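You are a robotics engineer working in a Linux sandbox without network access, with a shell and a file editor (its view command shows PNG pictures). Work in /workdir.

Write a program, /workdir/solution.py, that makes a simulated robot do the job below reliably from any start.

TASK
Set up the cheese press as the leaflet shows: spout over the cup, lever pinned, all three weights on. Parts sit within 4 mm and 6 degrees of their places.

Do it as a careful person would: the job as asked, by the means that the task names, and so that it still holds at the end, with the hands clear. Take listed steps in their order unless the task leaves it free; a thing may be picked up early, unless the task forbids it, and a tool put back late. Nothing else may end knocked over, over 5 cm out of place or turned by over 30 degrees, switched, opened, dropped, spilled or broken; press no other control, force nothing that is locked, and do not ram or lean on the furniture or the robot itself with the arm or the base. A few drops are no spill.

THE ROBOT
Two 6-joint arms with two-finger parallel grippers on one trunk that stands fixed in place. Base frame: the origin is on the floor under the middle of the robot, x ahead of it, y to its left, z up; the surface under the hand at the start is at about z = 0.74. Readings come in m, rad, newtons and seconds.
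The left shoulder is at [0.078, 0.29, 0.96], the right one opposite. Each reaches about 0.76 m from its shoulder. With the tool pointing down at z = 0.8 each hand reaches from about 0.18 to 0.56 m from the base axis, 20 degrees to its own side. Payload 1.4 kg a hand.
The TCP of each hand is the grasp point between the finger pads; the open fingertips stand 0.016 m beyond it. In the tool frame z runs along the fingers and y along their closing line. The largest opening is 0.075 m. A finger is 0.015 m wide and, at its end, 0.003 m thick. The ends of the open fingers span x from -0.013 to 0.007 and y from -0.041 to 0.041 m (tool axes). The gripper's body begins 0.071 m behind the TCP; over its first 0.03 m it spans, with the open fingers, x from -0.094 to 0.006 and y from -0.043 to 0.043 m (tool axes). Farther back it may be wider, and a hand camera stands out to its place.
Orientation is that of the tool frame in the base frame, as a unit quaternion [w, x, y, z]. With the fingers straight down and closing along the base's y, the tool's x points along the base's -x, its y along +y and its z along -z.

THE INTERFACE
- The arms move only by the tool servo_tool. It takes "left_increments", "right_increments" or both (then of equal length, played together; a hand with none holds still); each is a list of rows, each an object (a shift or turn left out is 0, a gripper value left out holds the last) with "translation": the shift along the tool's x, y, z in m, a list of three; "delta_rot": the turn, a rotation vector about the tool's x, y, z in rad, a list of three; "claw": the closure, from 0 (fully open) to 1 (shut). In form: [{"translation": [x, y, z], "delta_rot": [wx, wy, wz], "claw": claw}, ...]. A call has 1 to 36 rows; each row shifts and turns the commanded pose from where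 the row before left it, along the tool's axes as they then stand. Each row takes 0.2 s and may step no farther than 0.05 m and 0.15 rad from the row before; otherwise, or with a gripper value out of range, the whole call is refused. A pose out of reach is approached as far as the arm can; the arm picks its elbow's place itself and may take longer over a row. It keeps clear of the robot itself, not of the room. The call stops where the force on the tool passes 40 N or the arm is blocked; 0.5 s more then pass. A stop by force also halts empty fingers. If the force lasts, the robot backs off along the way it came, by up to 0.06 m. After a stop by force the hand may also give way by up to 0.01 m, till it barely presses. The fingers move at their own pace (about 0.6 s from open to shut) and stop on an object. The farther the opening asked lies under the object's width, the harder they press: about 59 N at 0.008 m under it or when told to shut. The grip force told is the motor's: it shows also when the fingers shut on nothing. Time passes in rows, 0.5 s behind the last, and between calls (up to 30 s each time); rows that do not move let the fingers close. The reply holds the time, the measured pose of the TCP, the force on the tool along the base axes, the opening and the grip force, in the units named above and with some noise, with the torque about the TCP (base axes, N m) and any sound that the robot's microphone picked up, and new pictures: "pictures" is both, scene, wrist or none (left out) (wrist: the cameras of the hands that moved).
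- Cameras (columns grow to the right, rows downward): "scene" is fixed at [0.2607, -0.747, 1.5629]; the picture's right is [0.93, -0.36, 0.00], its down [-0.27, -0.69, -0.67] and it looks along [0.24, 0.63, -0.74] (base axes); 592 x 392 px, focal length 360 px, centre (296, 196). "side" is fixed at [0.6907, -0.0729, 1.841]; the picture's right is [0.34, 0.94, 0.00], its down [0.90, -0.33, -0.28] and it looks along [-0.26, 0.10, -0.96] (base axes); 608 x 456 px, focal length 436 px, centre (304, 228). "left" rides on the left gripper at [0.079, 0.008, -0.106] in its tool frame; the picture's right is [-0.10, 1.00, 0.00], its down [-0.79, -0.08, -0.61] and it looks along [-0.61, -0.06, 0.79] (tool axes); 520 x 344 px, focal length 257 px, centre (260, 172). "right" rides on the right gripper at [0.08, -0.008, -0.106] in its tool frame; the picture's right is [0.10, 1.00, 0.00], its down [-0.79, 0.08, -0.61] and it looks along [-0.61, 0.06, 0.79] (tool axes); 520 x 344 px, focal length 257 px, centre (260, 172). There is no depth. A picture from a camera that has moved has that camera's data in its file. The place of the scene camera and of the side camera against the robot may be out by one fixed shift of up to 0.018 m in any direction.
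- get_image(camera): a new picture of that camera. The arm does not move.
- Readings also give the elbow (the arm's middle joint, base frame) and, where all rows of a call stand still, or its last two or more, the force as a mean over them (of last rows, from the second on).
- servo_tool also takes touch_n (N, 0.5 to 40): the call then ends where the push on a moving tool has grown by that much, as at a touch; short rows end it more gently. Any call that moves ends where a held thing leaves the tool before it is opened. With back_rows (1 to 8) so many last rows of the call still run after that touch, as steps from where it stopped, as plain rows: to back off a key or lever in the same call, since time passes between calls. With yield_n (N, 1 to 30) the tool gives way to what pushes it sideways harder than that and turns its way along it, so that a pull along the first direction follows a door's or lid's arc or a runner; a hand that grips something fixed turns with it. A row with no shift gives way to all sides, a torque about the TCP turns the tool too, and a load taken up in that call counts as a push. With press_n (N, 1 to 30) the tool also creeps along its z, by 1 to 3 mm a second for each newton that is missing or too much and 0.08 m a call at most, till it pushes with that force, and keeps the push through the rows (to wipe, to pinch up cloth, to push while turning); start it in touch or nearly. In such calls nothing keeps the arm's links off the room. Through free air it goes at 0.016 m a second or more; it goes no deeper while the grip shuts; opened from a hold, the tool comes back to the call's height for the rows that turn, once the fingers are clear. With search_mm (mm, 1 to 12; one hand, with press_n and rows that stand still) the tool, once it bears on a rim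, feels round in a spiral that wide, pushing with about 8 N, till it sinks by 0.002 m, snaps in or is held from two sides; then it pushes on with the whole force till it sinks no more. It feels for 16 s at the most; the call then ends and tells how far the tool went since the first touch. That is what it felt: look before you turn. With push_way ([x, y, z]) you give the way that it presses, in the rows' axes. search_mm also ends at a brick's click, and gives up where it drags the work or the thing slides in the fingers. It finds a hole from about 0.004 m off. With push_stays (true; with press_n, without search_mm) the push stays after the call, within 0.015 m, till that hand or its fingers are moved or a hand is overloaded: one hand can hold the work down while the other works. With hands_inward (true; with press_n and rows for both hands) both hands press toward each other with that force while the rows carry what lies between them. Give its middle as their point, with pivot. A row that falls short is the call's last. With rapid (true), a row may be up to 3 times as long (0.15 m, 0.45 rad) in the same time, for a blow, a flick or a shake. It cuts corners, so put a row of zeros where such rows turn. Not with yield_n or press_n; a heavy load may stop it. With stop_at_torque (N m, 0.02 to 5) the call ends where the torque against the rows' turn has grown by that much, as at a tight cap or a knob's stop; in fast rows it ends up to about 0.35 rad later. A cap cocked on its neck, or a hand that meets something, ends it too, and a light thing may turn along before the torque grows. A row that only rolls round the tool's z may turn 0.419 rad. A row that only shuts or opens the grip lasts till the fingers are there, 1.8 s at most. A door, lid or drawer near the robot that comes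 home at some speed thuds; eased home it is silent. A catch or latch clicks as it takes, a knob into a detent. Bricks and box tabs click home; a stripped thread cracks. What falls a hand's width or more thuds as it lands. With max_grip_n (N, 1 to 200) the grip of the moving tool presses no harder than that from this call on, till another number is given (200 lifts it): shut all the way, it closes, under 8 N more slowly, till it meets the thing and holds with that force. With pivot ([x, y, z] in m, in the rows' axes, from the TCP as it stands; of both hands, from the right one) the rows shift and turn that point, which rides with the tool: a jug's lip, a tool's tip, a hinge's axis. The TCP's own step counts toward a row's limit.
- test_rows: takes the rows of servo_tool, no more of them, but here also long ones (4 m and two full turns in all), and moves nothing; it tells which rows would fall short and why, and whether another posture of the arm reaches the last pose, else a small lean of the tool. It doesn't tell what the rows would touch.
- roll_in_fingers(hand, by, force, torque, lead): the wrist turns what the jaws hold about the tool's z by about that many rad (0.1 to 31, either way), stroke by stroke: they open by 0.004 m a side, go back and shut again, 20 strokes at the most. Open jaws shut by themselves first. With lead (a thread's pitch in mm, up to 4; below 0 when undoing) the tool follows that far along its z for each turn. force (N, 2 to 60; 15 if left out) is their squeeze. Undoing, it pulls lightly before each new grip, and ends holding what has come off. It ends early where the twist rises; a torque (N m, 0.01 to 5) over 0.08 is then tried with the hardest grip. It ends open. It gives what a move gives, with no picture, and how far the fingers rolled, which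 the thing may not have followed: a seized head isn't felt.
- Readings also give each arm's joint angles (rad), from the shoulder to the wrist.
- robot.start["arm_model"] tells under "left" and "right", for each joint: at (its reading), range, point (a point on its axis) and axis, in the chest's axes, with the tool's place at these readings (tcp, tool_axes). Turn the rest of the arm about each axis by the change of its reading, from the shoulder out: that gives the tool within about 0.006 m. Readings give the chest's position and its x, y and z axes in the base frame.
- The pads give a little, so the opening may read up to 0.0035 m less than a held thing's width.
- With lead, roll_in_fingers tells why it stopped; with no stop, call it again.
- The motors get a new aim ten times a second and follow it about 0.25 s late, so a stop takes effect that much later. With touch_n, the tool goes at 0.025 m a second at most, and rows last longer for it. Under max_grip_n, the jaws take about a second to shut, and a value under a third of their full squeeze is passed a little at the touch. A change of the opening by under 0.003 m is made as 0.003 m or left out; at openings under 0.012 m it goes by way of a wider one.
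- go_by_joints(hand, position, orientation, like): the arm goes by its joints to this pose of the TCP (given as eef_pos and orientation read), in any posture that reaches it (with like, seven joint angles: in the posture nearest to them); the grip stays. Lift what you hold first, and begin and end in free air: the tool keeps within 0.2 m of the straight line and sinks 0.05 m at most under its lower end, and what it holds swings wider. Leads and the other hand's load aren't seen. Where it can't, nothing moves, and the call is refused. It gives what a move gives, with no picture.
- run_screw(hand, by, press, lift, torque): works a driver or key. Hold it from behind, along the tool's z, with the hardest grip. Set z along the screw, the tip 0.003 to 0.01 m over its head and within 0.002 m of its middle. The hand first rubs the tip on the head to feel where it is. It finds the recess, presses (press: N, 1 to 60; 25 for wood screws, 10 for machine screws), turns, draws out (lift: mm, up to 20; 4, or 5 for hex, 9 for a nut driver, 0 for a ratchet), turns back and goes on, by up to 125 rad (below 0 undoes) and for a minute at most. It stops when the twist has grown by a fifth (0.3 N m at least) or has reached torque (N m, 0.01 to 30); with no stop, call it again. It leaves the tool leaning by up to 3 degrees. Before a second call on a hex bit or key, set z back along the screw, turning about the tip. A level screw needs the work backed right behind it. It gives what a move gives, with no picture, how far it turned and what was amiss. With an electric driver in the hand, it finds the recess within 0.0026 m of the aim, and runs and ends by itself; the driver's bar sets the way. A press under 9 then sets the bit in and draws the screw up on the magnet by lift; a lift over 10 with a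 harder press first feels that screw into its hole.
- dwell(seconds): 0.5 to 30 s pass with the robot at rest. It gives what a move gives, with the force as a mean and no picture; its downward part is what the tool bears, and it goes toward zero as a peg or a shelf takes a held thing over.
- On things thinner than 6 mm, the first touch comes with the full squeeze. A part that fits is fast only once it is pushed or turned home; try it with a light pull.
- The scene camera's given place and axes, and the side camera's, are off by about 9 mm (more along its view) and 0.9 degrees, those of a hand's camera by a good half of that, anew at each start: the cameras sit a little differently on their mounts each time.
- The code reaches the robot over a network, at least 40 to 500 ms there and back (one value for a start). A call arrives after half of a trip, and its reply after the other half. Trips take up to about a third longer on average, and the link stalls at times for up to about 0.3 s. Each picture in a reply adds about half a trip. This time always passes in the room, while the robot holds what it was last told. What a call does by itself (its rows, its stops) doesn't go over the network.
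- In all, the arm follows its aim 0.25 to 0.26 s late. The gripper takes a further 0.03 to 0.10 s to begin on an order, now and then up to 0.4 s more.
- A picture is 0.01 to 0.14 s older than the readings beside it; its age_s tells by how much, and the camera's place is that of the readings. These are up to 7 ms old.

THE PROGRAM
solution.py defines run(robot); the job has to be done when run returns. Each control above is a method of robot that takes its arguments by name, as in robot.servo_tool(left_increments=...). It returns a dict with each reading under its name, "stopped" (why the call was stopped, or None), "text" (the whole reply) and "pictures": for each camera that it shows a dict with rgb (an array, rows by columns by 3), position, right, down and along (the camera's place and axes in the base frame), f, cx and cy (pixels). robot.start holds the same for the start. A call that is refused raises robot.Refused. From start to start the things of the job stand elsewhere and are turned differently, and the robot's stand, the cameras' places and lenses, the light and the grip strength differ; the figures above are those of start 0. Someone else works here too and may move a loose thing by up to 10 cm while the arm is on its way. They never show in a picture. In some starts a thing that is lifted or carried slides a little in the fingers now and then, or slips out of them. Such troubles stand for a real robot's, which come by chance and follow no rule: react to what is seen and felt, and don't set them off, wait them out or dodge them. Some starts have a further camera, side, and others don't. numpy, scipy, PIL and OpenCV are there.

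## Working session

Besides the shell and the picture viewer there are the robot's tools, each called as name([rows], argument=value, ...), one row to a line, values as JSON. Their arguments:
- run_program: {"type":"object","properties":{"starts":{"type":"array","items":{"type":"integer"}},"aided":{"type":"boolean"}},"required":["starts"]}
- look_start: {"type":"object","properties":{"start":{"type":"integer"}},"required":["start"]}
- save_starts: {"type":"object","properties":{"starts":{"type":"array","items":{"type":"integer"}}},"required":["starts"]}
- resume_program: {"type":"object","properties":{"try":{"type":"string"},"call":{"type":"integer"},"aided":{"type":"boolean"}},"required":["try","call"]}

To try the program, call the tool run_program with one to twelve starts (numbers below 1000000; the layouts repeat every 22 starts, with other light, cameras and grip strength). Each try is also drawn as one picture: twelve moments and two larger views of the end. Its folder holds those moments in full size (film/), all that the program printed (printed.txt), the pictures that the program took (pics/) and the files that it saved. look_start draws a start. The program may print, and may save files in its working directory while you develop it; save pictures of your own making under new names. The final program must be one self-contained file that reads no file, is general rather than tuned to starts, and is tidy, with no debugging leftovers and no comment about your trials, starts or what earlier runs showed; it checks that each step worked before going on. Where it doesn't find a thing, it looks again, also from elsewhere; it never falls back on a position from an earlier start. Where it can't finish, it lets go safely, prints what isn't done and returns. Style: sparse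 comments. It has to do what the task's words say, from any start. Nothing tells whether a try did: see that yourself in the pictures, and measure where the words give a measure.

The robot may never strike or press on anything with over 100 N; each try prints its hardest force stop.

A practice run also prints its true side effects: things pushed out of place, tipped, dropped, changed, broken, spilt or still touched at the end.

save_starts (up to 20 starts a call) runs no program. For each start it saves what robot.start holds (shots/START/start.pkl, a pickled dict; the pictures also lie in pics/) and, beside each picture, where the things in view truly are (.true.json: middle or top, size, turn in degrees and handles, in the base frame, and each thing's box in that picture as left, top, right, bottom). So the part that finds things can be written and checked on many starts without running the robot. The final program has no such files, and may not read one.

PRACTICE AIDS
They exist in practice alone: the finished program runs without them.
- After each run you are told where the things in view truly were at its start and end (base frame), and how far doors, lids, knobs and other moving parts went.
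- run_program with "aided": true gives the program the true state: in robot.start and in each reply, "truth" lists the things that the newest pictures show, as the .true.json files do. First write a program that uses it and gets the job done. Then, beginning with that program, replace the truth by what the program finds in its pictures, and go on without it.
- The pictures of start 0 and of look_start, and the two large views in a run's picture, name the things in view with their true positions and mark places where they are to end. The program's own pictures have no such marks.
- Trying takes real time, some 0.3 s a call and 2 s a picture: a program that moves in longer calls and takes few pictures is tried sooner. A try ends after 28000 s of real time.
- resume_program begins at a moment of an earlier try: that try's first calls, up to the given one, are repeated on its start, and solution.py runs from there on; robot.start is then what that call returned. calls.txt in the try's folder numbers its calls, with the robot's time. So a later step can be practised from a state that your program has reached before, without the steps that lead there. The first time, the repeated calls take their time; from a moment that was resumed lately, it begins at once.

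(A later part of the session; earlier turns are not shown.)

```bash
cd /workdir && cat src/c_world.py src/d_body.py src/g_room.py
```

```text
# ----------------------------- one Kalman filter over both arms and all things

def spread(mm, degrees):
    return np.diag(np.r_[np.broadcast_to(mm, 3) * MM, np.broadcast_to(degrees, 3) * DEG] ** 2)


class Frame:
    """A pose that rides on a parent frame; six states hold its error."""

    def __init__(self, world, local, cov, parent=None):
        self.world, self.local, self.parent = world, local, parent
        self.slot = world.reserve(cov)
        world.frames.append(self)

    @property
    def pose(self):
        return self.parent.pose @ self.local if self.parent else self.local

    def sway(self):
        """Twist of this frame for each state of the filter."""
        J = adjoint(inv(self.local)) @ self.parent.sway() if self.parent else np.zeros((6, len(self.world.cov)))
        J[:, self.slot] += np.eye(6)
        return J

    def sway_against(self, other):
        return self.sway() - adjoint(inv(self.pose) @ other.pose) @ other.sway() if other else self.sway()

    def doubt(self, other=None):
        J = self.sway_against(other)
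        return J @ self.world.cov @ J.T

    def correct(self, step):
        self.local = self.local @ nudge(step[self.slot])

    def remap(self, J):
        F = np.eye(J.shape[1])
        F[self.slot] = J
        self.world.cov = F @ self.world.cov @ F.T

    def loosen(self, cov, axes=None):
        """Allows for a motion, given along the axes of another pose."""
        if axes is not None:
            A = adjoint(inv(self.pose) @ axes)
            cov = A @ cov @ A.T
        self.world.cov[self.slot, self.slot] += cov

    def attach(self, parent):
        self.remap(self.sway_against(parent))
        self.local, self.parent = inv(parent.pose) @ self.pose if parent else self.pose, parent

    def reset(self, local, cov, parent=None):
        self.world.cov[self.slot] = self.world.cov[:, self.slot] = 0
        self.world.cov[self.slot, self.slot] = cov
        self.local, self.parent = local, parent


class Thing(Frame):
    def __init__(self, world, name, kind):
        super().__init__(world, EYE, spread(1, 1))
        self.name, self.kind, self.shape = name, kind, SHAPES[kind]
        self.known = self.fitted = False
        self.share = None
        self.turns = rot(1 if kind == 'pin' else 2, np.linspace(0, 2 * math.pi, SYMMETRY.get(kind, 1), endpoint=False))

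    @property
    def middle(self):
        return apply(self.pose, self.shape.middle)

    @property
    def holder(self):
        return self.parent if isinstance(self.parent, Arm) else None

    def unsettle(self, mm, degrees):
        self.loosen(spread(mm, degrees), pose(self.middle))


LINK_MASSES = [(1, (0, 0, 0.13), 1.3), (2, (0.12, 0, 0.055), 1.0), (3, (0.02, 0, -0.05), 0.85), (6, (-0.04, 0, -0.1), 0.6)]
PLAYING, PLAY = [0, 4], np.array([0.14, 0.09]) * DEG
STIFFNESS = np.array([80, 80, 80, 10, 10, 10])
FRICTION, TURNABOUT = np.array([2, 7, 3.5, 4, 6, 3]) * 1e-3, 0.003
DRIFT = spread(0.85, 0.14)


class Arm(Frame):
    """The true tool frame: joint offsets, backlash, sag, a shifted and leaning foot, and a drifting rest."""

    def __init__(self, world, name, start):
        super().__init__(world, EYE, DRIFT)
        self.name, self.side = name, 1 if name == 'right' else -1
        self.play, self.drag, self.held, self.q = np.zeros(2), np.zeros(6), None, None
        frames = chain(self.side, np.delete(start[name + '_joint angles'], 2))
        self.foot, self.rest = pose(frames[0][:3, 3]), self.torques(frames)
        self.errors = np.r_[np.zeros(6), PLAY * 0.75, 0.8e-3, 0.4e-3, 4e-3, 0, 0, 0, 0, -0.5 * DEG, 0]
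        L = np.diag(np.r_[np.array([0.5, 0.6, 0.9, 3.8, 2.2, 3.8]) * DEG, PLAY / 3, 0.4e-3, 1.2e-3, 3e-3,
                          [6 * MM] * 3, 0.3 * DEG, 0.5 * DEG, 0])
        L[11:14, :6] = -frames[6][:3, :3] @ jacobian(self.side, frames)[:3] @ L[:6, :6]
        self.error_slot = world.reserve(L @ L.T)
        self.read(start)
        self.command, self.lead = self.reading, np.zeros(6)
        self.home = joints_for(self.side, pose((0.29, -0.44 * self.side, 1.03)) @ heading(0, 10))
        picture = start['pictures'][name]
        axes = Rotation.from_matrix(np.c_[picture['right'], picture['down'], picture['along']]).as_matrix()
        mount = inv(chain(self.side, self.q)[6]) @ pose(picture['position'], axes)
        self.camera = Frame(world, mount, spread((3.5, 3.5, 6.5), 0.35), self)
        self.lens = picture['f'], np.array([picture['cx'], picture['cy']]) - 0.5, np.array(picture['rgb'].shape[1::-1])
        logs = np.log(cv2.blur(picture['rgb'], (7, 7))[::4, ::4].reshape(-1, 3) + 4.0)
        green = logs[:, 1] - np.maximum(logs[:, 0], logs[:, 2] + 0.1)
        self.table = np.median(logs[green > np.percentile(green, 85)], 0).astype(np.float32)

    def read(self, reply, passed=()):
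        q = np.delete(reply[self.name + '_joint angles'], 2)
        frames = chain(self.side, q)
        w, x, y, z = reply[self.name + '_orientation']
        told = pose(reply[self.name + '_eef_pos'], Rotation.from_quat([x, y, z, w]).as_matrix())
        trust = np.array([3.5] * 3 + [0.7] * 3)
        J = jacobian(self.side, frames) * trust[:, None]
        q = q + np.linalg.solve(J.T @ J + np.eye(6), J.T @ (trust * twist_of(inv(frames[6]) @ told)))
        for step in np.diff(passed, axis=0):
            self.drag = np.clip(self.drag + step / FRICTION, -1, 1)
        if self.q is not None:
            self.travel([np.where(np.abs(p - q) > 0.012, p, np.nan) for p in passed] + [q])
        self.q, self.width = q, reply[self.name + '_width']
        self.reading = chain(self.side, q)[6]
        self.refresh()

    def travel(self, path):
        last, length = self.q, 0.0
        for q in path:
            q = np.where(np.isnan(q), last, q)
            self.play = np.clip(self.play - (q - last)[PLAYING] / PLAY, -1, 1)
            last, length = q, length + norm(q - last)
        keep = math.exp(-length / 1.5)
        self.local = nudge(keep * twist_of(self.local))
        self.world.cov[self.slot] *= keep
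        self.world.cov[:, self.slot] *= keep
        self.loosen((1 - keep ** 2) * DRIFT + spread(0.12, 0.03))

    def load(self, frames):
        """The torques that bear the held thing."""
        if not self.held:
            return np.zeros(6)
        return twisting(self.side, frames, 9.81 * MASS[self.held.kind] * UP, apply(self.held.local, self.held.shape.centre))

    def torques(self, frames):
        """Gravity's torque on the three joints that bear most of it."""
        own = sum(twisting(self.side, frames, -9.81 * mass * UP, at, link) for link, at, mass in LINK_MASSES)
        return (own - self.load(frames))[1:4]

    def aim(self, q, force=np.zeros(3), point=np.zeros(3)):
        """The poses to command so that the soft joints come to the postures q, bear the load and push with a force."""
        frames, drags = chain(self.side, q), [self.drag]
        for step in np.diff(np.vstack([self.q, q]), axis=0):
            drags.append(np.clip(drags[-1] + step / TURNABOUT, -1, 1))
        torques = self.load(frames) + twisting(self.side, frames, force, point)
        return chain(self.side, q + torques / STIFFNESS + FRICTION * np.reshape(drags[1:], q.shape))[6]

    def refresh(self):
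        self.gains = np.eye(6, 11)
        self.gains[PLAYING, [6, 7]] = self.play
        self.gains[[1, 2, 3], [8, 9, 10]] = self.torques(chain(self.side, self.q)) - self.rest
        self.offset = self.gains @ self.errors[:11]
        self.lean = self.foot @ nudge(self.errors[11:]) @ inv(self.foot)
        self.links = self.frames(self.q)
        self.tool = self.links[6] @ self.local

    def frames(self, q):
        return [self.lean @ T for T in chain(self.side, q + self.offset)]

    def solve(self, T):
        """Joint readings at which the tool truly stands at T."""
        return joints_for(self.side, inv(self.lean) @ T @ inv(self.local)) - self.offset

    @property
    def emptied(self):
        return self.width < max(self.gripped - 6 * MM, self.gripped / 2)

    @property
    def parked(self):
        return np.abs(self.q - self.home).max() < 0.1

    @property
    def pose(self):
        return self.tool

    def sway(self):
        J = super().sway()
        J[:, self.error_slot] = np.c_[jacobian(self.side, self.links) @ self.gains, adjoint(inv(self.tool) @ self.foot)]
        return J

    def correct(self, step):
        super().correct(step)
        self.errors = self.errors + step[self.error_slot]
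        self.refresh()


MASS = {'cup': 0.02, 'pan': 0.08, 'mold': 0.14, 'follower': 0.05, 'post': 0.09, 'bar': 0.09, 'plunger': 0.02,
        'lever': 0.05, 'pin': 0.04, 'spindle': 0.04, 'weight': 0.2}
SYMMETRY = {'cup': 24, 'mold': 24, 'follower': 24, 'post': 2, 'bar': 2, 'plunger': 2, 'pin': 6, 'spindle': 24, 'weight': 24}
NAMES = ['base', 'leaflet', 'rack', 'cup', 'pan', 'mold', 'follower', 'post', 'bar', 'plunger', 'lever', 'pin', 'spindle',
         'weight 1', 'weight 2', 'weight 3']


class World:
    def __init__(self, start):
        self.cov, self.frames = np.zeros((0, 0)), []
        self.left, self.right = self.arms = [Arm(self, name, start) for name in ('left', 'right')]
        self.things = {name: Thing(self, name, name.split()[0]) for name in NAMES}
        self.base = self.things['base']
        self.random, self.top = np.random.default_rng(0), None

    def reserve(self, cov):
        n = len(self.cov)
        self.cov = np.pad(self.cov, (0, len(cov)))
        self.cov[n:, n:] = cov
        return slice(n, len(self.cov))

    def known(self):
        return [thing for thing in self.things.values() if thing.known]

    def other(self, arm):
        return self.left if arm is self.right else self.right

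    def learn(self, frame, other, information, gradient):
        """Takes in a measurement of the frame's twist against another frame, or against the room."""
        def relative():
            return inv(other.pose) @ frame.pose if other else frame.pose

        before, total = relative(), np.zeros(len(self.cov))
        for _ in range(4):
            J = frame.sway_against(other)
            across = self.cov @ J.T
            gain = across @ np.linalg.inv(np.eye(6) + information @ J @ across)
            step = gain @ (gradient - information @ (twist_of(inv(before) @ relative()) - J @ total)) - total
            total += step
            for each in self.frames:
                each.correct(step)
            if np.abs(step).max() < 0.004:
                break
        self.cov = self.cov - gain @ information @ across.T
        self.cov = (self.cov + self.cov.T) / 2

    def assume(self, frame, other, T, cov):
        """Takes in that the frame stands at the pose T, as nearly as cov says in its own axes."""
        information = np.linalg.inv(cov)
        self.learn(frame, other, information, information @ twist_of(inv(frame.pose) @ T))


# ------------------------------------------- the robot's own room, as spheres

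def beads(a, b, radius, n):
    return np.c_[np.linspace(a, b, n), np.full(n, radius)] * MM


FINGER = Shape(Block([(7, 0, 15), (-8, 0, 13.5), (7, 2, 14), (8, 6.3, -15), (8, 0, -15), (-28, 0, -15)], BLACK),
               Block([(8, 6.3, -15), (8, 0, -15), (-28, 0, -15), (9.5, 19.5, -51), (9.5, 19.5, -71), (9.5, 0, -71),
                      (-66, 0, -71), (-66, 19.5, -71)], BLACK), box((-94, 9), (-36, 20), (-95, -70), BLACK))
FINGER_OUTLINE = np.array([(-40, 0, -35), (-7.9, 0, 13.2), (5.2, 0, 14.7), (6.9, 2.1, 13.4), (8, 6.3, -15.1),
                           (9.7, 19.5, -51.1)]) * MM
FINGER_BEADS = np.concatenate([beads((front - r, r, z), (back + r, r, z), r, n) for z, r, front, back, n in [
    (14.5, 1.5, 6, -11, 5), (10.5, 2, 7.5, -13, 5), (5.5, 2.5, 7.5, -14, 5), (0, 3, 7.5, -18, 5), (-6, 4, 8, -23, 5),
    (-13, 5, 8, -29, 5), (-22, 6.5, 9, -36, 5), (-32, 8, 9, -45, 5), (-44, 10.5, 10, -56, 4), (-58, 13, 10, -80, 5),
    (-78, 12, 10, -96, 5)]])
HAND_BEADS = np.concatenate([beads((-10, y, -86), (-78, y, -86), 21, 4) for y in (-28, 0, 28)] + [
    beads((-44, 0, -112), (-44, 0, -166), 42, 3), beads((10, 0, -122), (55, 0, -116), 15, 3),
    beads((82, -7, -109), (82, 7, -109), 19, 2)])
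ARM_BEADS = [(1, beads((0, 0, 60), (0, 0, 264), 46, 5)), (2, beads((20, 0, 50), (245, 0, 60), 42, 6)),
             (3, beads((0, 0, -10), (35, 0, -74), 44, 3))]
SHELF = Shape(box((-110, 160), 435, (785, 880), DARK), rod(45, (0, 1700), DARK, shift(-40)))
HAND = np.r_[FINGER_BEADS, FINGER_BEADS * [1, -1, 1, 1], HAND_BEADS]
SPREADING = np.outer(np.repeat((0.5, -0.5, 0), (len(FINGER_BEADS), len(FINGER_BEADS), len(HAND_BEADS))), (0, 1, 0))
RADII = np.concatenate([b[:, 3] for _, b in ARM_BEADS] + [HAND[:, 3]])
LINKS, WIDEST = len(RADII) - len(HAND), 0.075


def hand_beads(T, width):
    return apply(T, HAND[:, :3] + np.multiply.outer(width, SPREADING))


def body_beads(frames, width):
    """Centres of the spheres of a whole arm; those of the links come first."""
    return np.concatenate([apply(frames[link], b[:, :3]) for link, b in ARM_BEADS] + [hand_beads(frames[6], width)], -2)


def finger_poses(T, width):
    return [T @ np.diag([1.0, side, 1, 1]) @ pose((0, width / 2, 0)) for side in (1, -1)]



# -------------------------------------------------- keeping clear of things

FAR, WALL, CRUISE = 0.035, 0.65, TABLE + 0.215
PACE = np.array([1.3, 1.2, 1.0, 0.7, 0.7, 0.5])


def gaps_to(shape, T, P, radii, far=FAR):
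    """The least room between a shape at the pose T and each row of spheres."""
    off = P - apply(T, shape.middle)
    gaps = np.sqrt(np.einsum('...i,...i', off, off)) - shape.radius - radii
    near = gaps < far
    if near.any():
        Q, radii = apply(inv(T), P[near]), np.broadcast_to(radii, near.shape)[near]
        boxed = np.maximum.reduce(list((np.abs(Q - shape.middle) + shape.low - shape.middle).T))
        closer = boxed - radii < far
        boxed[closer] = shape.distance(Q[closer])
        gaps[near] = boxed - radii
    return gaps.min(-1)


def gaps_between(P, radii, others, other_radii):
    """The least room between each row of spheres and one set of other spheres."""
    gaps = np.full(P.shape[:-1], FAR)
    radii = np.broadcast_to(radii, gaps.shape)
    low, high = others.min(0) - 0.13, others.max(0) + 0.13
    near = np.flatnonzero(((P > low) & (P < high)).all(-1))
    for part in np.array_split(near, 1 + len(near) // 10000):
        apart = cdist(P.reshape(-1, 3)[part], others) - other_radii
        gaps.flat[part] = apart.min(1) - radii.flat[part]
    return gaps.min(-1)


class Room:
    """What one arm has to keep clear of; beside is a posture in which to imagine the other arm."""

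    def __init__(self, arm, without=(), beside=None):
        world, other, self.arm = arm.world, arm.world.other(arm), arm
        skipped = [*without, arm.held, None if beside is None else other.held]
        self.shapes = [(t.shape, t.pose) for t in world.known() if t not in skipped] + [(SHELF, EYE)]
        self.beads = body_beads(other.links if beside is None else other.frames(beside), other.width)

    def gaps(self, P, radii):
        above = (P[..., 2] - radii).min(-1) - TABLE
        gaps = [np.minimum(3 * above + MM, above + 8 * MM), WALL - (np.abs(P[..., 1]) + radii).max(-1)]
        gaps += [gaps_to(shape, T, P, radii) for shape, T in self.shapes]
        return np.minimum.reduce(gaps + [gaps_between(P, radii, self.beads, RADII) - 6 * MM])

    def allowed(self, Q, width):
        """The room that the robot's own guard leaves; it goes by the readings."""
        return gaps_to(SHELF, EYE, hand_beads(chain(self.arm.side, Q)[6], width), HAND[:, 3]) - 9 * MM

    def clearance(self, Q, width=None, loaded=False):
        """The least room at each posture; none where the posture can't be had."""
        gaps, valid = np.full(Q.shape[:-1], -1.0), slack(Q) > 0
        width = np.broadcast_to(self.arm.width if width is None else width, valid.shape).ravel()
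        held, index = self.arm.held, np.flatnonzero(valid)
        for part in np.array_split(index, 1 + len(index) // 600) if len(index) else ():
            frames = self.arm.frames(Q.reshape(-1, 6)[part])
            P = body_beads(frames, width[part])
            room = [self.gaps(P, RADII), self.allowed(Q.reshape(-1, 6)[part], width[part])]
            if loaded and held:
                T = frames[6] @ held.local
                room += [self.gaps(apply(T, held.shape.probes), MM),
                         gaps_to(held.shape, EYE, apply(inv(T), P[:, :LINKS]), RADII[:LINKS])]
            gaps.flat[part] = np.minimum.reduce(room)
        return gaps


def lowest(arm, Q):
    """The height of the lowest point of the hand and of what it holds."""
    T = arm.frames(Q)[6]
    z = (hand_beads(T, arm.width)[..., 2] - HAND[:, 3]).min(-1)
    return np.minimum(z, apply(T @ arm.held.local, arm.held.shape.probes)[..., 2].min(-1)) if arm.held else z


def route(arm, goal, width, margin=0.016):
    """Postures to pass on a free way to the goal; None if there is none. A load is kept low where all is known."""
    room, random, ends = Room(arm), arm.world.random, np.array([arm.q, goal])
    tools, given = arm.frames(ends)[6], room.clearance(ends, width, True)

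    def free(Q, most=margin):
        away = norm((Q[:, None] - ends) * PACE, axis=2)
        return room.clearance(Q, width, True) > np.minimum((given - 1.5 * MM + 0.06 * away).min(1), most)

    def clear(a, b, most=margin):
        return free(np.linspace(a, b, 3 + int(norm((b - a) * PACE) / 0.03)), most).all()

    def rise(q, tool):
        stairs = [q]
        while lowest(arm, stairs[-1]) < CRUISE and len(stairs) < 9:
            tool = shift(z=40) @ tool
            higher = arm.solve(tool)
            if slack(higher) < 0.08:
                higher = stairs[-1] - [0, 0.08, 0, 0, 0, 0]
                tool = arm.frames(higher)[6]
            if not clear(stairs[-1], higher):
                break
            stairs.append(higher)
        return stairs

    if norm(tools[0, :3, 3] - tools[1, :3, 3]) < 0.08 and turn_of(inv(tools[0]) @ tools[1]) < 0.7 and clear(*ends):
        return [goal]
    up, down = rise(arm.q, tools[0]), rise(goal, tools[1])
    if arm.held and len(arm.world.known()) == len(NAMES):
        for level in np.arange(TABLE + 0.035, CRUISE, 0.04):
            a, b = (stairs[:1 + (lowest(arm, np.array(stairs)) < level).sum()] for stairs in (up, down))
            if clear(a[-1], b[-1], 0.028):
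                return a[1:] + b[::-1]
    if clear(up[-1], down[-1]):
        return up[1:] + down[::-1]
    stairs = np.array(up + down[::-1])
    blend = random.uniform(-0.2, 1.2, (900, 1))
    nodes = up[-1] + blend * (down[-1] - up[-1]) + random.normal(0, 0.55, (900, 6)) * random.random((900, 1)) ** 0.7
    nodes = nodes[slack(nodes) > 0.1][:400]
    nodes = np.r_[stairs, nodes[free(nodes)][:220]]
    low = np.clip((CRUISE - lowest(arm, nodes)) / 0.06, 0, 3)
    cost, checked = (cdist(nodes * PACE, nodes * PACE) + 0.15) * (1 + low + low[:, None]), set()
    for _ in range(400):
        before = dijkstra(cost, indices=0, return_predecessors=True)[1]
        way = [len(stairs) - 1]
        while way[-1] > 0:
            way.append(before[way[-1]])
        if way[-1] < 0:
            break
        for a, b in zip(way, way[1:]):
            if (a, b) not in checked and not clear(nodes[a], nodes[b]):
                cost[a, b] = cost[b, a] = np.inf
                break
            checked.add((a, b))
        else:
            return list(nodes[way[-2::-1]])
    return route(arm, goal, width, margin / 2) if margin > 0.01 else None
```

```bash
cd /workdir && cat src/h_plan.py
```

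```text
# ------------------------------------------------------------ planning grips

X, Y, Z = np.eye(3)
STANDOFF = 0.055
DEEP, MIDDLE, TIP = (-2, 0, 0), (-1, 0, 6), (1.5, 0, 9.5)

# point between the pads, closing line, width, spots on the pad that may meet the point, cost
PINCHES = {
    'cup': [((0, 0, 23), X, 52.7, [DEEP, MIDDLE], 0), ((0, 0, 10), X, 51.2, [MIDDLE], 2)],
    'pan': [((*(59.15 * way[:2]), 12.5), way, 3.5, [(-4, 0, 8), TIP], 0) for way in rot(2, np.arange(24) * 15 * DEG)[:, :3, 0]]
    + [((0, -80, 6.5), X, 20, [TIP], 3)],
    'mold': [((42.8, 0, z), X, 5, [(-4, 0, 8), TIP], cost) for z, cost in ((47, 0), (50, 0.2))]
    + [((40, 0, 29.4), Z, 58.8, [DEEP], 3)],
    'follower': [((0, 0, 23), X, 31.8, [MIDDLE, TIP], 0), ((30, 0, 5.9), Z, 11.8, [MIDDLE], 3)],
    'post': [((0, 0, z), way, width, [DEEP], cost) for z, cost in ((55, 0.2), (78, 0), (100, 0.1))
             for way, width in ((X, 34), (Y, 46))] + [
        ((0, 0, z), way, width, [DEEP], cost) for z, cost in ((134, 0.6), (165, 1.5)) for way, width in ((X, 22), (Y, 34))],
    'bar': [((x, 0, 11), Y, 52, [MIDDLE, TIP], x / 90) for x in (0, 25, 55)]
    + [((45, y, 9), Z, 18, [MIDDLE], 0) for y in (-13, 13)] + [((110, 0, 11), X, 16.2, [TIP], 2)],
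    'plunger': [((0, 0, z), way, width, [DEEP], cost) for z, cost in ((56, 0), (62, 0.1), (68, 0.4))
                for way, width in ((X, 22), (Y, 34))]
    + [((0, 0, 25), way, 20, [DEEP, MIDDLE], 1) for way in (X, Y)],
    'lever': [((x, 0, z), Y, 14, spots, abs(x) / 90 + cost) for x in (-90, -45, 0, 45, 90)
              for z, spots, cost in ((11, [MIDDLE, TIP], 0), (15, [TIP], 0.8))]
    + [((x, 0, 10), Z, 20, [MIDDLE, TIP], abs(x) / 200) for x in (-101, -11, 85)],
    'pin': [((0, -23, 0), X, 20, [MIDDLE, TIP], 0), ((0, -23, 1.5), X, 20, [TIP], 0.2), ((0, 12, 0), X, 7.8, [TIP], 2.5)],
    'spindle': [((0, 0, z), X, 8.6, [DEEP, MIDDLE, TIP], cost) for z, cost in ((38, 0.1), (50, 0), (68, 0.5))]
    + [((0, 0, 8), X, 7.6, [MIDDLE, TIP], 2), ((0, 0, 20.5), X, 40, [MIDDLE], 2.5)],
    'weight': [((0, 0, z), X, 52, [MIDDLE, TIP], cost) for z, cost in ((8, 0), (10.5, 0.2), (12.5, 1.2))]
    + [((17, 0, 7.5), Z, 15, [MIDDLE], 1)],
}
Grips = namedtuple('Grips', 'poses widths costs')
SKEWABLE = {'post': 2, 'plunger': 2, 'lever': 0}  # the axis about which closing fingers may turn it square
Berth = namedtuple('Berth', 'cost grip width opening way held')
Move = namedtuple('Move', 'cost arm first kind at berth second', defaults=(None,))


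def some(rows, index):
    return type(rows)(*(column[index] for column in rows))


@functools.lru_cache(None)
def grips_for(thing):
    """Poses of the tool, in a thing's frame, in which the fingers fit round it."""
    rows = []
    for point, way, width, spots, cost in PINCHES[thing.kind]:
        across = unit(np.cross(way, Z)) if abs(way[2]) < 0.5 else X
        at = pose(np.array(point) * MM, np.c_[across, way, np.cross(across, way)])
        for (rank, spot), flip, angle in itertools.product(enumerate(spots), (0, math.pi), np.arange(24) * 15 * DEG):
            rows.append((at @ rot(1, angle) @ rot(2, flip) @ inv(shift(*spot)), width * MM, cost + 0.15 * rank))
    grips = Grips(*map(np.array, zip(*rows)))
    shut, parted = (gaps_to(thing.shape, EYE, hand_beads(grips.poses, grips.widths + more), HAND[:, 3])
                    for more in (0, 14 * MM))
    grips = some(grips._replace(costs=grips.costs + np.maximum(-shut / MM - 0.5, 0) * 0.3), (shut > -2.5 * MM) & (parted > MM))
    twins = cdist((thing.turns[len(thing.turns) // 2] @ grips.poses).reshape(-1, 16), grips.poses.reshape(-1, 16))
    return some(grips, ~np.tril(twins < 1e-6, -1).any(1))


def strain(Q):
    room = slack(Q)
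    return np.where(room > 0.05, 2 * np.maximum(1 - room / 0.35, 0) ** 2 + 0.03 * ((Q[..., 4] - HALF) ** 2 + Q[..., 5] ** 2), np.inf)


def crowding(gaps, least=2.5 * MM):
    cost = 2 * np.maximum(1 - gaps / (13 * MM), 0) ** 2 + 2 * np.maximum(least - gaps, 0) / MM
    return np.where(gaps > least - 3 * MM, cost, np.inf)


def berths(arm, thing, T, grips, carry, askew=False, room=None):
    """For each grip, the best way to take or leave a thing at the pose T, from which it moves by carry."""
    room, count = room or Room(arm, [thing], arm.world.other(arm).home), len(grips.costs)
    angles = np.array((0, -14, 14, -27, 27) if askew and thing.kind in SKEWABLE else (0,)) * DEG
    centre = pose(thing.shape.middle)
    skews = centre @ rot(SKEWABLE.get(thing.kind, 2), np.repeat(angles, len(thing.turns))) @ inv(centre)
    held = np.tile(thing.turns, (len(angles), 1, 1))[:, None] @ grips.poses
    G, extra = skews[:, None] @ held, 9 * np.repeat(angles, len(thing.turns)) ** 2 + 0.5 * (turn_of(skews) > 0.1)
    Q = arm.solve(pose(np.outer((0, 0.3, 0.65, 1), carry))[:, None, None] @ T @ G)
    cost = strain(Q).max(0) + extra[:, None]
    ok = np.isfinite(cost)
    cost[ok] += crowding(room.clearance(Q[0][ok], np.broadcast_to(grips.widths, ok.shape)[ok] + 12 * MM))
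    turn = np.argsort(cost, axis=0)[:3 if count > 5 else 8]
    turn, index = (a[np.isfinite(cost[turn, np.arange(count)])] for a in np.broadcast_arrays(turn, np.arange(count)))
    best = Berth(np.full(count, np.inf), grips.poses.copy(), grips.widths, np.zeros(count), np.zeros((count, 3)),
                 grips.poses.copy())
    if not len(index):
        return best
    G, held, Q, widths = G[turn, index], held[turn, index], Q[:, turn, index], grips.widths[index]
    cost = strain(Q).max(0) + extra[turn] + 0.5 * crowding(room.clearance(Q, widths).min(0))
    for way, more in itertools.product((-G[:, :3, 2], np.tile(T[2, :3], (len(G), 1))), (32 * MM, 15 * MM)):
        path, opening = pose(np.multiply.outer((0, 0.22, 0.5, 1), way) * STANDOFF) @ G, np.minimum(widths + more, WIDEST)
        own = gaps_to(thing.shape, EYE, hand_beads(path, opening), HAND[:, 3]).min(0)
        Q = arm.solve(T @ path)
        Q[:, (own < -2 * MM) | np.isinf(cost)] = np.nan
        total = (cost + 0.4 * crowding(own, MM) + crowding(room.clearance(Q, opening).min(0))
                 + 0.5 * strain(Q).max(0) + 0.2 * (more < 0.02))
        for i in np.flatnonzero(np.isfinite(total)):
            if total[i] < best.cost[index[i]]:
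                for column, values in zip(best, (total, G, widths, opening, way, held)):
                    column[index[i]] = values[i]
    return best


def cheapest(grips, costs, most):
    """The best grips, each with its whole cost, and their numbers."""
    index = np.argsort(grips.costs + costs)[:most]
    index = index[np.isfinite(costs[index])]
    return some(grips._replace(costs=grips.costs + costs), index), index


def relays(thing, givers, takers):
    """Ways to put a thing down on the table, so that it can be taken again in a better grip."""
    rests, world = resting_poses(thing.shape), thing.world
    rest = rests[np.argmax(np.abs(rests[:, 2, 2]) < 0.9 if thing.kind == 'spindle' else rests[:, 2, 2])]
    turns = thing.turns
    x, y, yaw = grid(np.arange(0.26, 0.56, 0.04), np.arange(-0.44, 0.45, 0.04),
                     np.arange(0, 360, 20 if len(turns) < 24 or thing.kind == 'spindle' else 360) * DEG).T
    spots = pose(np.c_[x, y, 0 * x + TABLE]) @ rot(2, yaw) @ rest
    spots[:, :2, 3] -= apply(spots, thing.shape.centre[None])[:, 0, :2] - np.c_[x, y]
    P = apply(spots, thing.shape.skin[:40])
    gaps = clearances(thing, P)
    across, behind = apply(inv(world.base.pose), spots[:, :3, 3]).T[:2]
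    index = np.flatnonzero((gaps > 0.02) & (world.top.beyond(P).max(1) < -0.02) & ((behind < -0.1) | (np.abs(across - 0.05) > 0.26)))
    index = world.random.permutation(index)[:500]
    spots, total, sides = spots[index], 0.5 * np.maximum(1 - gaps[index] / FAR, 0), []
    parties = [(givers, shift(z=3)), (takers, EYE)][:1 + bool(takers)]
    for options, up in parties:
        sides.append([])
        for arm, grips in options.items():
            above = (hand_beads(up @ rest @ turns[:, None] @ grips.poses, grips.widths)[..., 2] - HAND[:, 3]).min(-1) > 0
            index = np.flatnonzero(above.any(0))[:10]
            if len(index):
                turn, k = np.nonzero(above[:, index])
                cost = strain(arm.solve(spots[:, None] @ turns[turn] @ grips.poses[index[k]])) + grips.costs[index[k]]
                sides[-1].append((arm, index, cost.min(1)))
        total = total + np.min([cost for _, _, cost in sides[-1]] + [np.full(len(spots), np.inf)], axis=0)
    for _ in range(7):
        if not np.isfinite(total).any():
            return
        i, found = total.argmin(), []
        total += 1.0 * (norm(spots[:, :3, 3] - spots[i, :3, 3], axis=1) < 0.07)
        for (options, up), side in zip(parties, sides):
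            arm, index, _ = min(side, key=lambda option: option[2][i])
            grips = some(options[arm], index)
            fits = berths(arm, thing, up @ spots[i], grips, 0.04 * UP)
            k = np.argmin(grips.costs + fits.cost)
            found.append((grips.costs[k] + fits.cost[k], arm, index[k], some(fits, k)))
        yield Move(sum(option[0] for option in found), found[0][1], found[0][2], 'relay', spots[i], found[0][3])


def handovers(thing, giver, gives, takes):
    """Ways to pass a thing to the other hand; the berths are those of the giver and of the taker."""
    world, turns = thing.world, thing.turns[::1 + len(thing.turns) // 12]
    taker, random, few = world.other(giver), world.random, np.r_[0:2 * len(FINGER_BEADS):2, -len(HAND_BEADS):0]
    G = (turns[:, None] @ takes.poses).reshape(-1, 4, 4)
    widths, costs = np.tile(takes.widths, len(turns)), np.tile(takes.costs, len(turns))
    opening, steps = np.minimum(widths + 30 * MM, WIDEST), pose(np.outer((0, -0.5, -1), Z) * STANDOFF)[:, None]
    given = np.minimum(gives.widths + 24 * MM, WIDEST)
    path = hand_beads(G @ steps, opening)
    costs = costs + crowding(gaps_to(thing.shape, EYE, path, HAND[:, 3]).min(0), MM) / 3
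    pairs = np.array([crowding(gaps_between(path[:, :, few], HAND[few, 3], hand_beads(T @ steps[:, 0], width)[:, few].reshape(-1, 3),
                                            np.tile(HAND[few, 3], 3)).min(0) / 1.7 - 6 * MM) + cost + costs
                      for T, width, cost in zip(gives.poses, given, gives.costs)])
    i, j = np.unravel_index(np.argsort(pairs, axis=None)[:60], pairs.shape)
    n = 2500
    tools = pose(random.uniform((0.3, -0.15, 0.86), (0.55, 0.15, 1.1), (n, 3))) @ heading(
        *random.uniform((-40, 10, -115), (90, 105, 115), (n, 3)).T * np.c_[[taker.side, 1, 1]])
    tools = tools[slack(taker.solve(tools)) > 0.25][:900]
    at = tools[:, None] @ inv(G[j])
    total = pairs[i, j] + strain(taker.solve(tools))[:, None] + strain(giver.solve(at @ gives.poses[i]))
    total += (1 - at[..., 2, 2]) * (1 if thing.kind == 'mold' else 0.15)
    total += (4 * (tools[:, 2, 3] - 0.95) + (world.top.beyond(tools[:, :3, 3]) > -0.08))[:, None]
    rooms = [Room(arm, [thing], world.other(arm).home) for arm in (giver, taker)]
    for a, b in zip(*np.unravel_index(np.argsort(total + 0.3 * random.random(total.shape), axis=None)[:60], total.shape)):
        T, first, second = at[a, b], gives.poses[i[b]], G[j[b]]
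        Q = [arm.solve(T @ grip @ steps[:, 0]) for arm, grip in ((giver, first), (taker, second))]
        if np.isinf(total[a, b] + strain(np.array(Q)).max()):
            continue
        P = body_beads(giver.frames(Q[0]), given[i[b]]), body_beads(taker.frames(Q[1]), opening[j[b]])
        gaps = [room.clearance(q, WIDEST).min() for room, q in zip(rooms, Q)]
        gaps += [rooms[0].gaps(apply(T, thing.shape.probes), 0)]
        gaps += [gaps_to(thing.shape, T, p[:, :LINKS], RADII[:LINKS]).min() for p in P]
        gaps += [gaps_between(p[:, :LINKS], RADII[:LINKS], o[0], RADII).min() for p, o in (P, P[::-1])]
        yield Move(total[a, b] + crowding(min(gaps) / 2.7, 6 * MM), giver, i[b], 'handover', T,
                   Berth(0, first, gives.widths[i[b]], given[i[b]], -first[:3, 2], first),
                   Berth(0, second, widths[j[b]], opening[j[b]], -second[:3, 2], second))


def pickups(arm, thing, lift, room=None):
    """The grips in which an arm has a thing or can take it, and their berths."""
    if thing.holder:
        own = Grips(inv(thing.local)[None], np.array([arm.width]), np.zeros(1))
        return own, Berth(np.zeros(1), own.poses, own.widths, own.widths, Z[None], own.poses)
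    return grips_for(thing), berths(arm, thing, thing.pose, grips_for(thing), lift, True, room)


def plan(thing, goal, carry, lift, fitters, dislike=lambda tools: 0):
    """The best next move toward the goal, or None; its field 'first' is the berth at which to take the thing.

    Without fitters, the thing is only to be laid aside."""
    holder, moves, givers, firsts = thing.holder, [], {}, {}
    finals = {arm: berths(arm, thing, goal, grips_for(thing), carry) for arm in fitters}
    for arm in [holder] if holder else thing.world.arms:
        own, first = pickups(arm, thing, lift)
        first.cost[:] += dislike(thing.pose @ first.grip)
        givers[arm], numbers = cheapest(own, first.cost, 24)
        firsts[arm] = some(first, numbers)
        if arm in fitters:
            final = berths(arm, thing, goal, own, carry) if holder else finals[arm]
            cost = own.costs + first.cost + final.cost
            k = cost.argmin()
            moves.append(Move(cost[k], arm, some(first, k), 'fit', goal, some(final, k)))
    if all(move.cost > (6 if holder else 3.5) for move in moves):
        takers = {arm: cheapest(grips_for(thing), finals[arm].cost, 30)[0] for arm in fitters}
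        more = [move._replace(cost=move.cost + 2) for move in relays(thing, givers, takers)]
        for arm in givers:
            takes = takers.get(thing.world.other(arm))
            if takes and len(takes.costs) and len(givers[arm].costs):
                more += [move._replace(cost=move.cost + 3.5) for move in handovers(thing, arm, givers[arm], takes)]
        moves += [move._replace(first=some(firsts[move.arm], move.first)) for move in more]
    moves = [move for move in moves if np.isfinite(move.cost)]
    if moves:
        return min(moves, key=lambda move: move.cost)
    return plan(thing, goal, carry, lift, ()) if holder and fitters else None
```

```bash
cd /workdir && cat src/i_pilot.py
```

```text
# ------------------------------------------------------- moving and looking

MOST_LEAD = np.r_[[0.016] * 3, [0.06] * 3]


def apart(A, B):
    """Shift and turn from A to B, along the room's axes."""
    return np.r_[B[:3, 3] - A[:3, 3], twist_of(B @ inv(A))[3:]]


def led(T, lead):
    return pose(T[..., :3, 3] + lead[..., :3], nudge(lead)[..., :3, :3] @ T[..., :3, :3])


def within_limits(arm, poses):
    return chain(arm.side, np.clip(joints_for(arm.side, np.array(poses)), LOW + 0.02, HIGH - 0.02))[6]


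def viewpoints(arm, points, near, far, n=5000):
    """Postures in which the camera has one of the points in the free part of its picture."""
    random = arm.world.random
    H = heading(*random.uniform((-120, 0, -110), (120, 105, 110), (n, 3)).T)
    spots = unit(np.c_[random.uniform((-0.5, -0.45), (0.5, -0.12), (n, 2)), np.ones(n)]) * random.uniform(near, far, (n, 1))
    spots = (H[:, :3, :3] @ apply(arm.camera.local, spots)[..., None])[..., 0]
    Q = arm.solve(pose(random.choice(points, n) - spots) @ H)
    return Q[(slack(Q) > 0.2) & (np.abs(Q[:, 4] - HALF) < 1.0)]


class Pilot:
    def __init__(self, robot):
        self.robot, self.world = robot, World(robot.start)
        self.views = []

    def servo(self, paths, opening=None, **options):
        """Plays the commanded poses of one arm or both, and comes to rest."""
        paths, rows = {arm: np.concatenate([[arm.command], within_limits(arm, poses)]) for arm, poses in paths.items()}, {}
        for arm, poses in paths.items():
            rows[arm] = [{'translation': t[:3].tolist(), 'delta_rot': t[3:].tolist()}
                         for t in twist_of(inv(poses[:-1]) @ poses[1:])] + [{}]
            if opening is not None:
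                rows[arm][0]['claw'] = float(np.clip(1 - opening / WIDEST, 0, 1))
        for part in np.array_split(np.arange(len(poses)), 1 + (len(poses) - 1) // 36):
            try:
                reply = self.robot.servo_tool(**{arm.name + '_increments': [rows[arm][i] for i in part] for arm in rows}, **options)
            except self.robot.Refused as refusal:
                raise Trouble(refusal)
            fault = reply['stopped'] or any('reach' in key for key in reply) and 'out of reach'
            for arm in self.world.arms:
                arm.width = reply[arm.name + '_width']
            for arm, poses in paths.items():
                arm.read(reply, joints_for(arm.side, poses[part]))
                arm.command = poses[min(part[-1] + 1, len(poses) - 1)]
                if fault:
                    arm.command, arm.lead, arm.drag = arm.reading, np.zeros(6), np.zeros(6)
            if fault:
                raise Trouble(fault)

    def grip(self, arm, opening, **options):
        self.servo({arm: [arm.command]}, opening, **options)

    def travel(self, arm, goal, opening=None, make_way=True):
        """Goes by a free way to a posture."""
        width, other = arm.width if opening is None else opening, self.world.other(arm)
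        if slack(goal) <= 0:
            raise Trouble('out of reach')
        stops = route(arm, goal, width)
        if stops is None and make_way and not other.held and not other.parked:
            self.travel(other, other.home, WIDEST, False)
            stops = route(arm, goal, width)
        if stops is None:
            raise Trouble('no free way')
        Q = np.concatenate([np.linspace(a, b, 30, endpoint=False) for a, b in zip([arm.q] + stops, stops)] + [[goal]])
        T = chain(arm.side, Q)[6]
        tips = apply(T @ arm.held.local, arm.held.shape.skin[:4]) if arm.held else T[:, None, :3, 3]
        effort = np.maximum.reduce([norm(np.diff(T[:, :3, 3], axis=0), axis=1) / 0.032,
                                    norm(np.diff(tips, axis=0), axis=2).max(1) / 0.04,
                                    turn_of(inv(T[:-1]) @ T[1:]) / 0.11, np.abs(np.diff(Q, axis=0)).max(1) / 0.12])
        done = np.r_[0, np.cumsum(effort)]
        effort = effort * (1 + np.exp(-done[:-1]) + 1.5 * np.exp(done[1:] - done[-1])) * (1.25 if arm.held else 1)
        done = np.r_[0, np.cumsum(effort + 1e-9)]
        times = np.linspace(0, done[-1], 2 + int(done[-1]))[1:]
        Q = np.stack([np.interp(times, done, column) for column in Q.T], 1)
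        fading = np.outer(np.exp(-times / 4), apart(arm.aim(arm.q), arm.command))
        self.servo({arm: led(arm.aim(Q), fading)}, opening)
        arm.lead = np.clip(0.7 * apart(arm.aim(arm.q), arm.command), -MOST_LEAD / 2, MOST_LEAD / 2)

    def park(self, arm):
        if not arm.held and not arm.parked:
            self.travel(arm, arm.home, WIDEST)

    def shove(self, moves, step=0.004):
        """Moves tools straight through true poses, at each of which they push with a force at a point of theirs."""
        paths = {arm: [arm.command] for arm in moves[0]}
        for move in moves:
            aims = {arm: led(arm.aim(arm.solve(T), *push), arm.lead) for arm, (T, *push) in move.items()}
            change = norm(np.reshape([apart(paths[arm][-1], aims[arm]) for arm in aims], (-1, 2, 3)), axis=2)
            for arm, aim in aims.items():
                paths[arm] += list(between(paths[arm][-1], aim, 1 + int((change / (step, 0.06)).max())))
        self.servo({arm: poses[1:] for arm, poses in paths.items()})

    def glide(self, arm, T, learn=0.7, step=0.014):
        """Moves the tool straight toward a true pose, and learns by how much the command has to lead."""
        self.shove([{arm: (T,)}], step)
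        arm.lead = np.clip(arm.lead + learn * (apart(arm.aim(arm.q), arm.command) - arm.lead), -MOST_LEAD, MOST_LEAD)

    def bring(self, arm, T, within, marks=np.zeros((1, 3)), most=4, weights=np.ones((3, 3)) * np.eye(3)):
        """Glides until the marks, given in the tool's frame, are near enough to where the pose T has them."""
        for _ in range(most):
            miss = norm((apply(arm.tool, marks) - apply(T, marks)) @ weights, axis=1).max()
            if miss < within and turn_of(inv(T) @ arm.tool) < 1.2 * DEG:
                return
            self.glide(arm, T)
        if norm(arm.tool[:3, 3] - T[:3, 3]) > 0.012:
            raise Trouble('the hand is held up')

    def snap(self, arm):
        view = View(self.world, arm, self.robot.get_image(camera=arm.name)['pictures'][arm.name])
        self.views = self.views[-11:] + [view]
        return view

    def follow(self, view, thing, closely):
        """Tracks a thing in a picture, allowing for some slip if it isn't just where it was."""
        if thing.holder:
            thing.loosen(spread((0.3, 0.05, 0.3), (0.1, 0.4, 0.1)), thing.holder.tool)
            slip = finger_slip(thing)
        else:
            turn, lift = min(12, 0.6 / thing.shape.radius), 0.1 if thing is self.world.base else 1
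            slip = about_middle(thing.shape, thing.pose, spread((7, 7, 1.5 * lift), (lift, lift, turn)))
            slip *= 0.06 if thing.fitted else 1
        return track(view, thing, slip, 0.78 if closely else 0.35)

    def look(self, arm, *wanted):
        """Takes a picture and brings the known things up to date; gives those that were seen."""
        view, seen = self.snap(arm), []
        eye = view.pose[:3, 3]
        things = sorted(self.world.known(), key=lambda t: norm(t.middle - eye) / t.shape.radius ** 0.5)
        for thing in things:
            if thing in wanted or len(seen) < 6 and norm(thing.middle - eye) < 0.55:
                state = self.follow(view, thing, thing in wanted)
                seen += [thing] * bool(state)
                gone = state is False and (thing in wanted or len(view.shows(thing.middle[None], [])))
                if gone and not thing.holder and not thing.fitted:
                    self.mislay(thing)
        view.pose = arm.camera.pose
        return seen

    def mislay(self, thing):
        thing.known = False

    def view_from(self, arm, Q, rate, keep_off=None, most=70):
        """Goes to the free posture among Q that has the best rating; tells whether there was one."""
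        Q = Q[:600]
        Q = Q[Room(arm).clearance(Q, WIDEST) > 0.024]
        if keep_off is not None and len(Q):
            Q = Q[gaps_between(body_beads(arm.frames(Q), WIDEST), RADII, *keep_off) > 0.03]
        Q = Q[:most]
        rates = np.array([rate(Eye(self.world, arm, T, WIDEST), q) for T, q in zip(arm.frames(Q)[6], Q)])
        rates = rates * np.exp(-0.08 * norm((Q - arm.q) * PACE, axis=1))
        for i in np.argsort(-rates)[:3]:
            if rates[i] > 0:
                with suppress(Trouble):
                    self.travel(arm, Q[i], WIDEST, False)
                    return True
        return False

    def overhead(self, arm, points, near, far):
        """Viewpoints at which the hand stays above anything that may stand on the table."""
        Q = viewpoints(arm, points, near, far, 9000)
        T = arm.frames(Q)[6]
        return Q[(lowest(arm, Q) > CRUISE + 0.01) & (T[:, 0, 3] < 0.62) & (T[:, 2, 2] < -0.6)]

    def calibrate(self, arm):
        """Learns the arm's errors from the base of the press, seen in unlike postures."""
        base, used = self.world.base, []

        def rate(eye, q):
            novelty = min([1.3] + [norm((q - p) * (0.7, 1, 1, 1, 1.3, 1)) for p in used])
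            return min(eye.sight(base.shape, base.pose, eye.screens(base), 60).weight.sum(), 700) * novelty

        for x, y, yaw, pitch in ((0.4, 0.08, 25, 16), (0.42, 0.02, 30, 28), (0.34, 0.14, 15, 20), (0.44, 0.2, 45, 28)) * 2:
            if not base.known:
                self.travel(arm, joints_for(arm.side, pose((x, -arm.side * y, 1.03)) @ heading(arm.side * yaw, pitch)), WIDEST)
            elif not self.view_from(arm, self.overhead(arm, [base.middle - 0.05 * UP], 0.28, 0.42), rate):
                continue
            view = self.snap(arm)
            if not (base.known and track(view, base, least=0.6)):
                base.known = False
                if not (find([view], base, roughly=True) and track(view, base)):
                    continue
                used = used[:2]
            used.append(arm.q)
            if len(used) == 5:
                break
        if len(used) < 3:
            raise Trouble('the base of the press was not found')

    def scan(self, arm, cells, wanted):
        """Takes the picture that shows most of the places which are still wanted."""
        def shown(eye):
            index = eye.shows(cells, eye.screens())
            return index, np.minimum(0.38 / norm(cells[index] - eye.pose[:3, 3], axis=1), 1.1) ** 3

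        def rate(eye, _):
            index, sharpness = shown(eye)
            return np.minimum(wanted[index], 1) @ sharpness

        points = cells[(wanted > 0.5 * wanted.max()) & (arm.side * cells[:, 1] < 0.15)]
        if not len(points) or not self.view_from(arm, self.overhead(arm, points, 0.28, 0.45), rate):
            return False
        self.look(arm)
        index, sharpness = shown(self.views[-1])
        wanted[index] *= np.exp(-0.9 * sharpness)
        return True

    def survey(self):
        world = self.world
        cells = grid(np.arange(0.19, 0.82, 0.04), np.arange(-0.56, 0.57, 0.04), [TABLE + 0.012])
        wanted, views = np.ones(len(cells)), []
        for arm in world.arms:
            find_mount(View(world, arm, self.robot.start['pictures'][arm.name]))
        self.park(world.left)
        for arm in world.arms[::-1]:
            self.calibrate(arm)
            views.append(self.views[-1])
            for _ in range(5):
                if not world.base.known:
                    self.calibrate(arm)
                if self.scan(arm, cells, wanted):
                    views.append(self.views[-1])
            self.park(arm)
        world.top = Top(views)
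        things = [world.things[name] for name in SEARCH_ORDER]
        for thing in things * 2:
            if not thing.known:
                find(views, thing)
        for thing in things:
            if not thing.known:
                with suppress(Trouble):
                    self.seek(thing, earlier=views)

    def seek(self, thing, near=None, earlier=()):
        """Looks for a thing, first near where it was and then everywhere, until it is found."""
        world, views = self.world, list(earlier)
        cells = grid(np.arange(0.17, 0.86, 0.035), np.arange(-0.6, 0.61, 0.035), [TABLE + 0.012])
        cells = cells[world.top.beyond(cells) < 0]
        wanted = 0.1 + (0 * cells[:, 0] if near is None else np.exp(-(norm(cells[:, :2] - near[:2], axis=1) / 0.13) ** 2))
        if near is None and earlier:
            wanted += Clues(views, thing).hints(cells)
        for count in range(10):
            free = [arm for arm in world.arms if not arm.held]
            arm = max(free, key=lambda arm: wanted ** 2 @ np.exp(-3 * arm.side * cells[:, 1]))
            self.park(world.other(arm))
            if self.scan(arm, cells, wanted):
                views = views[-5:] + self.views[-1:]
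                for other in world.things.values():
                    if not other.known and (other is thing or count == 1):
                        find(views if views[1:] else self.views[-2:], other, near if count < 3 and other is thing else None)
            if thing.known:
                return
        raise Trouble('it is not to be found')


SEARCH_ORDER = ['leaflet', 'bar', 'mold', 'pan', 'follower', 'lever', 'rack', 'post', 'cup', 'weight 1', 'weight 2',
                'weight 3', 'plunger', 'pin', 'spindle']
```

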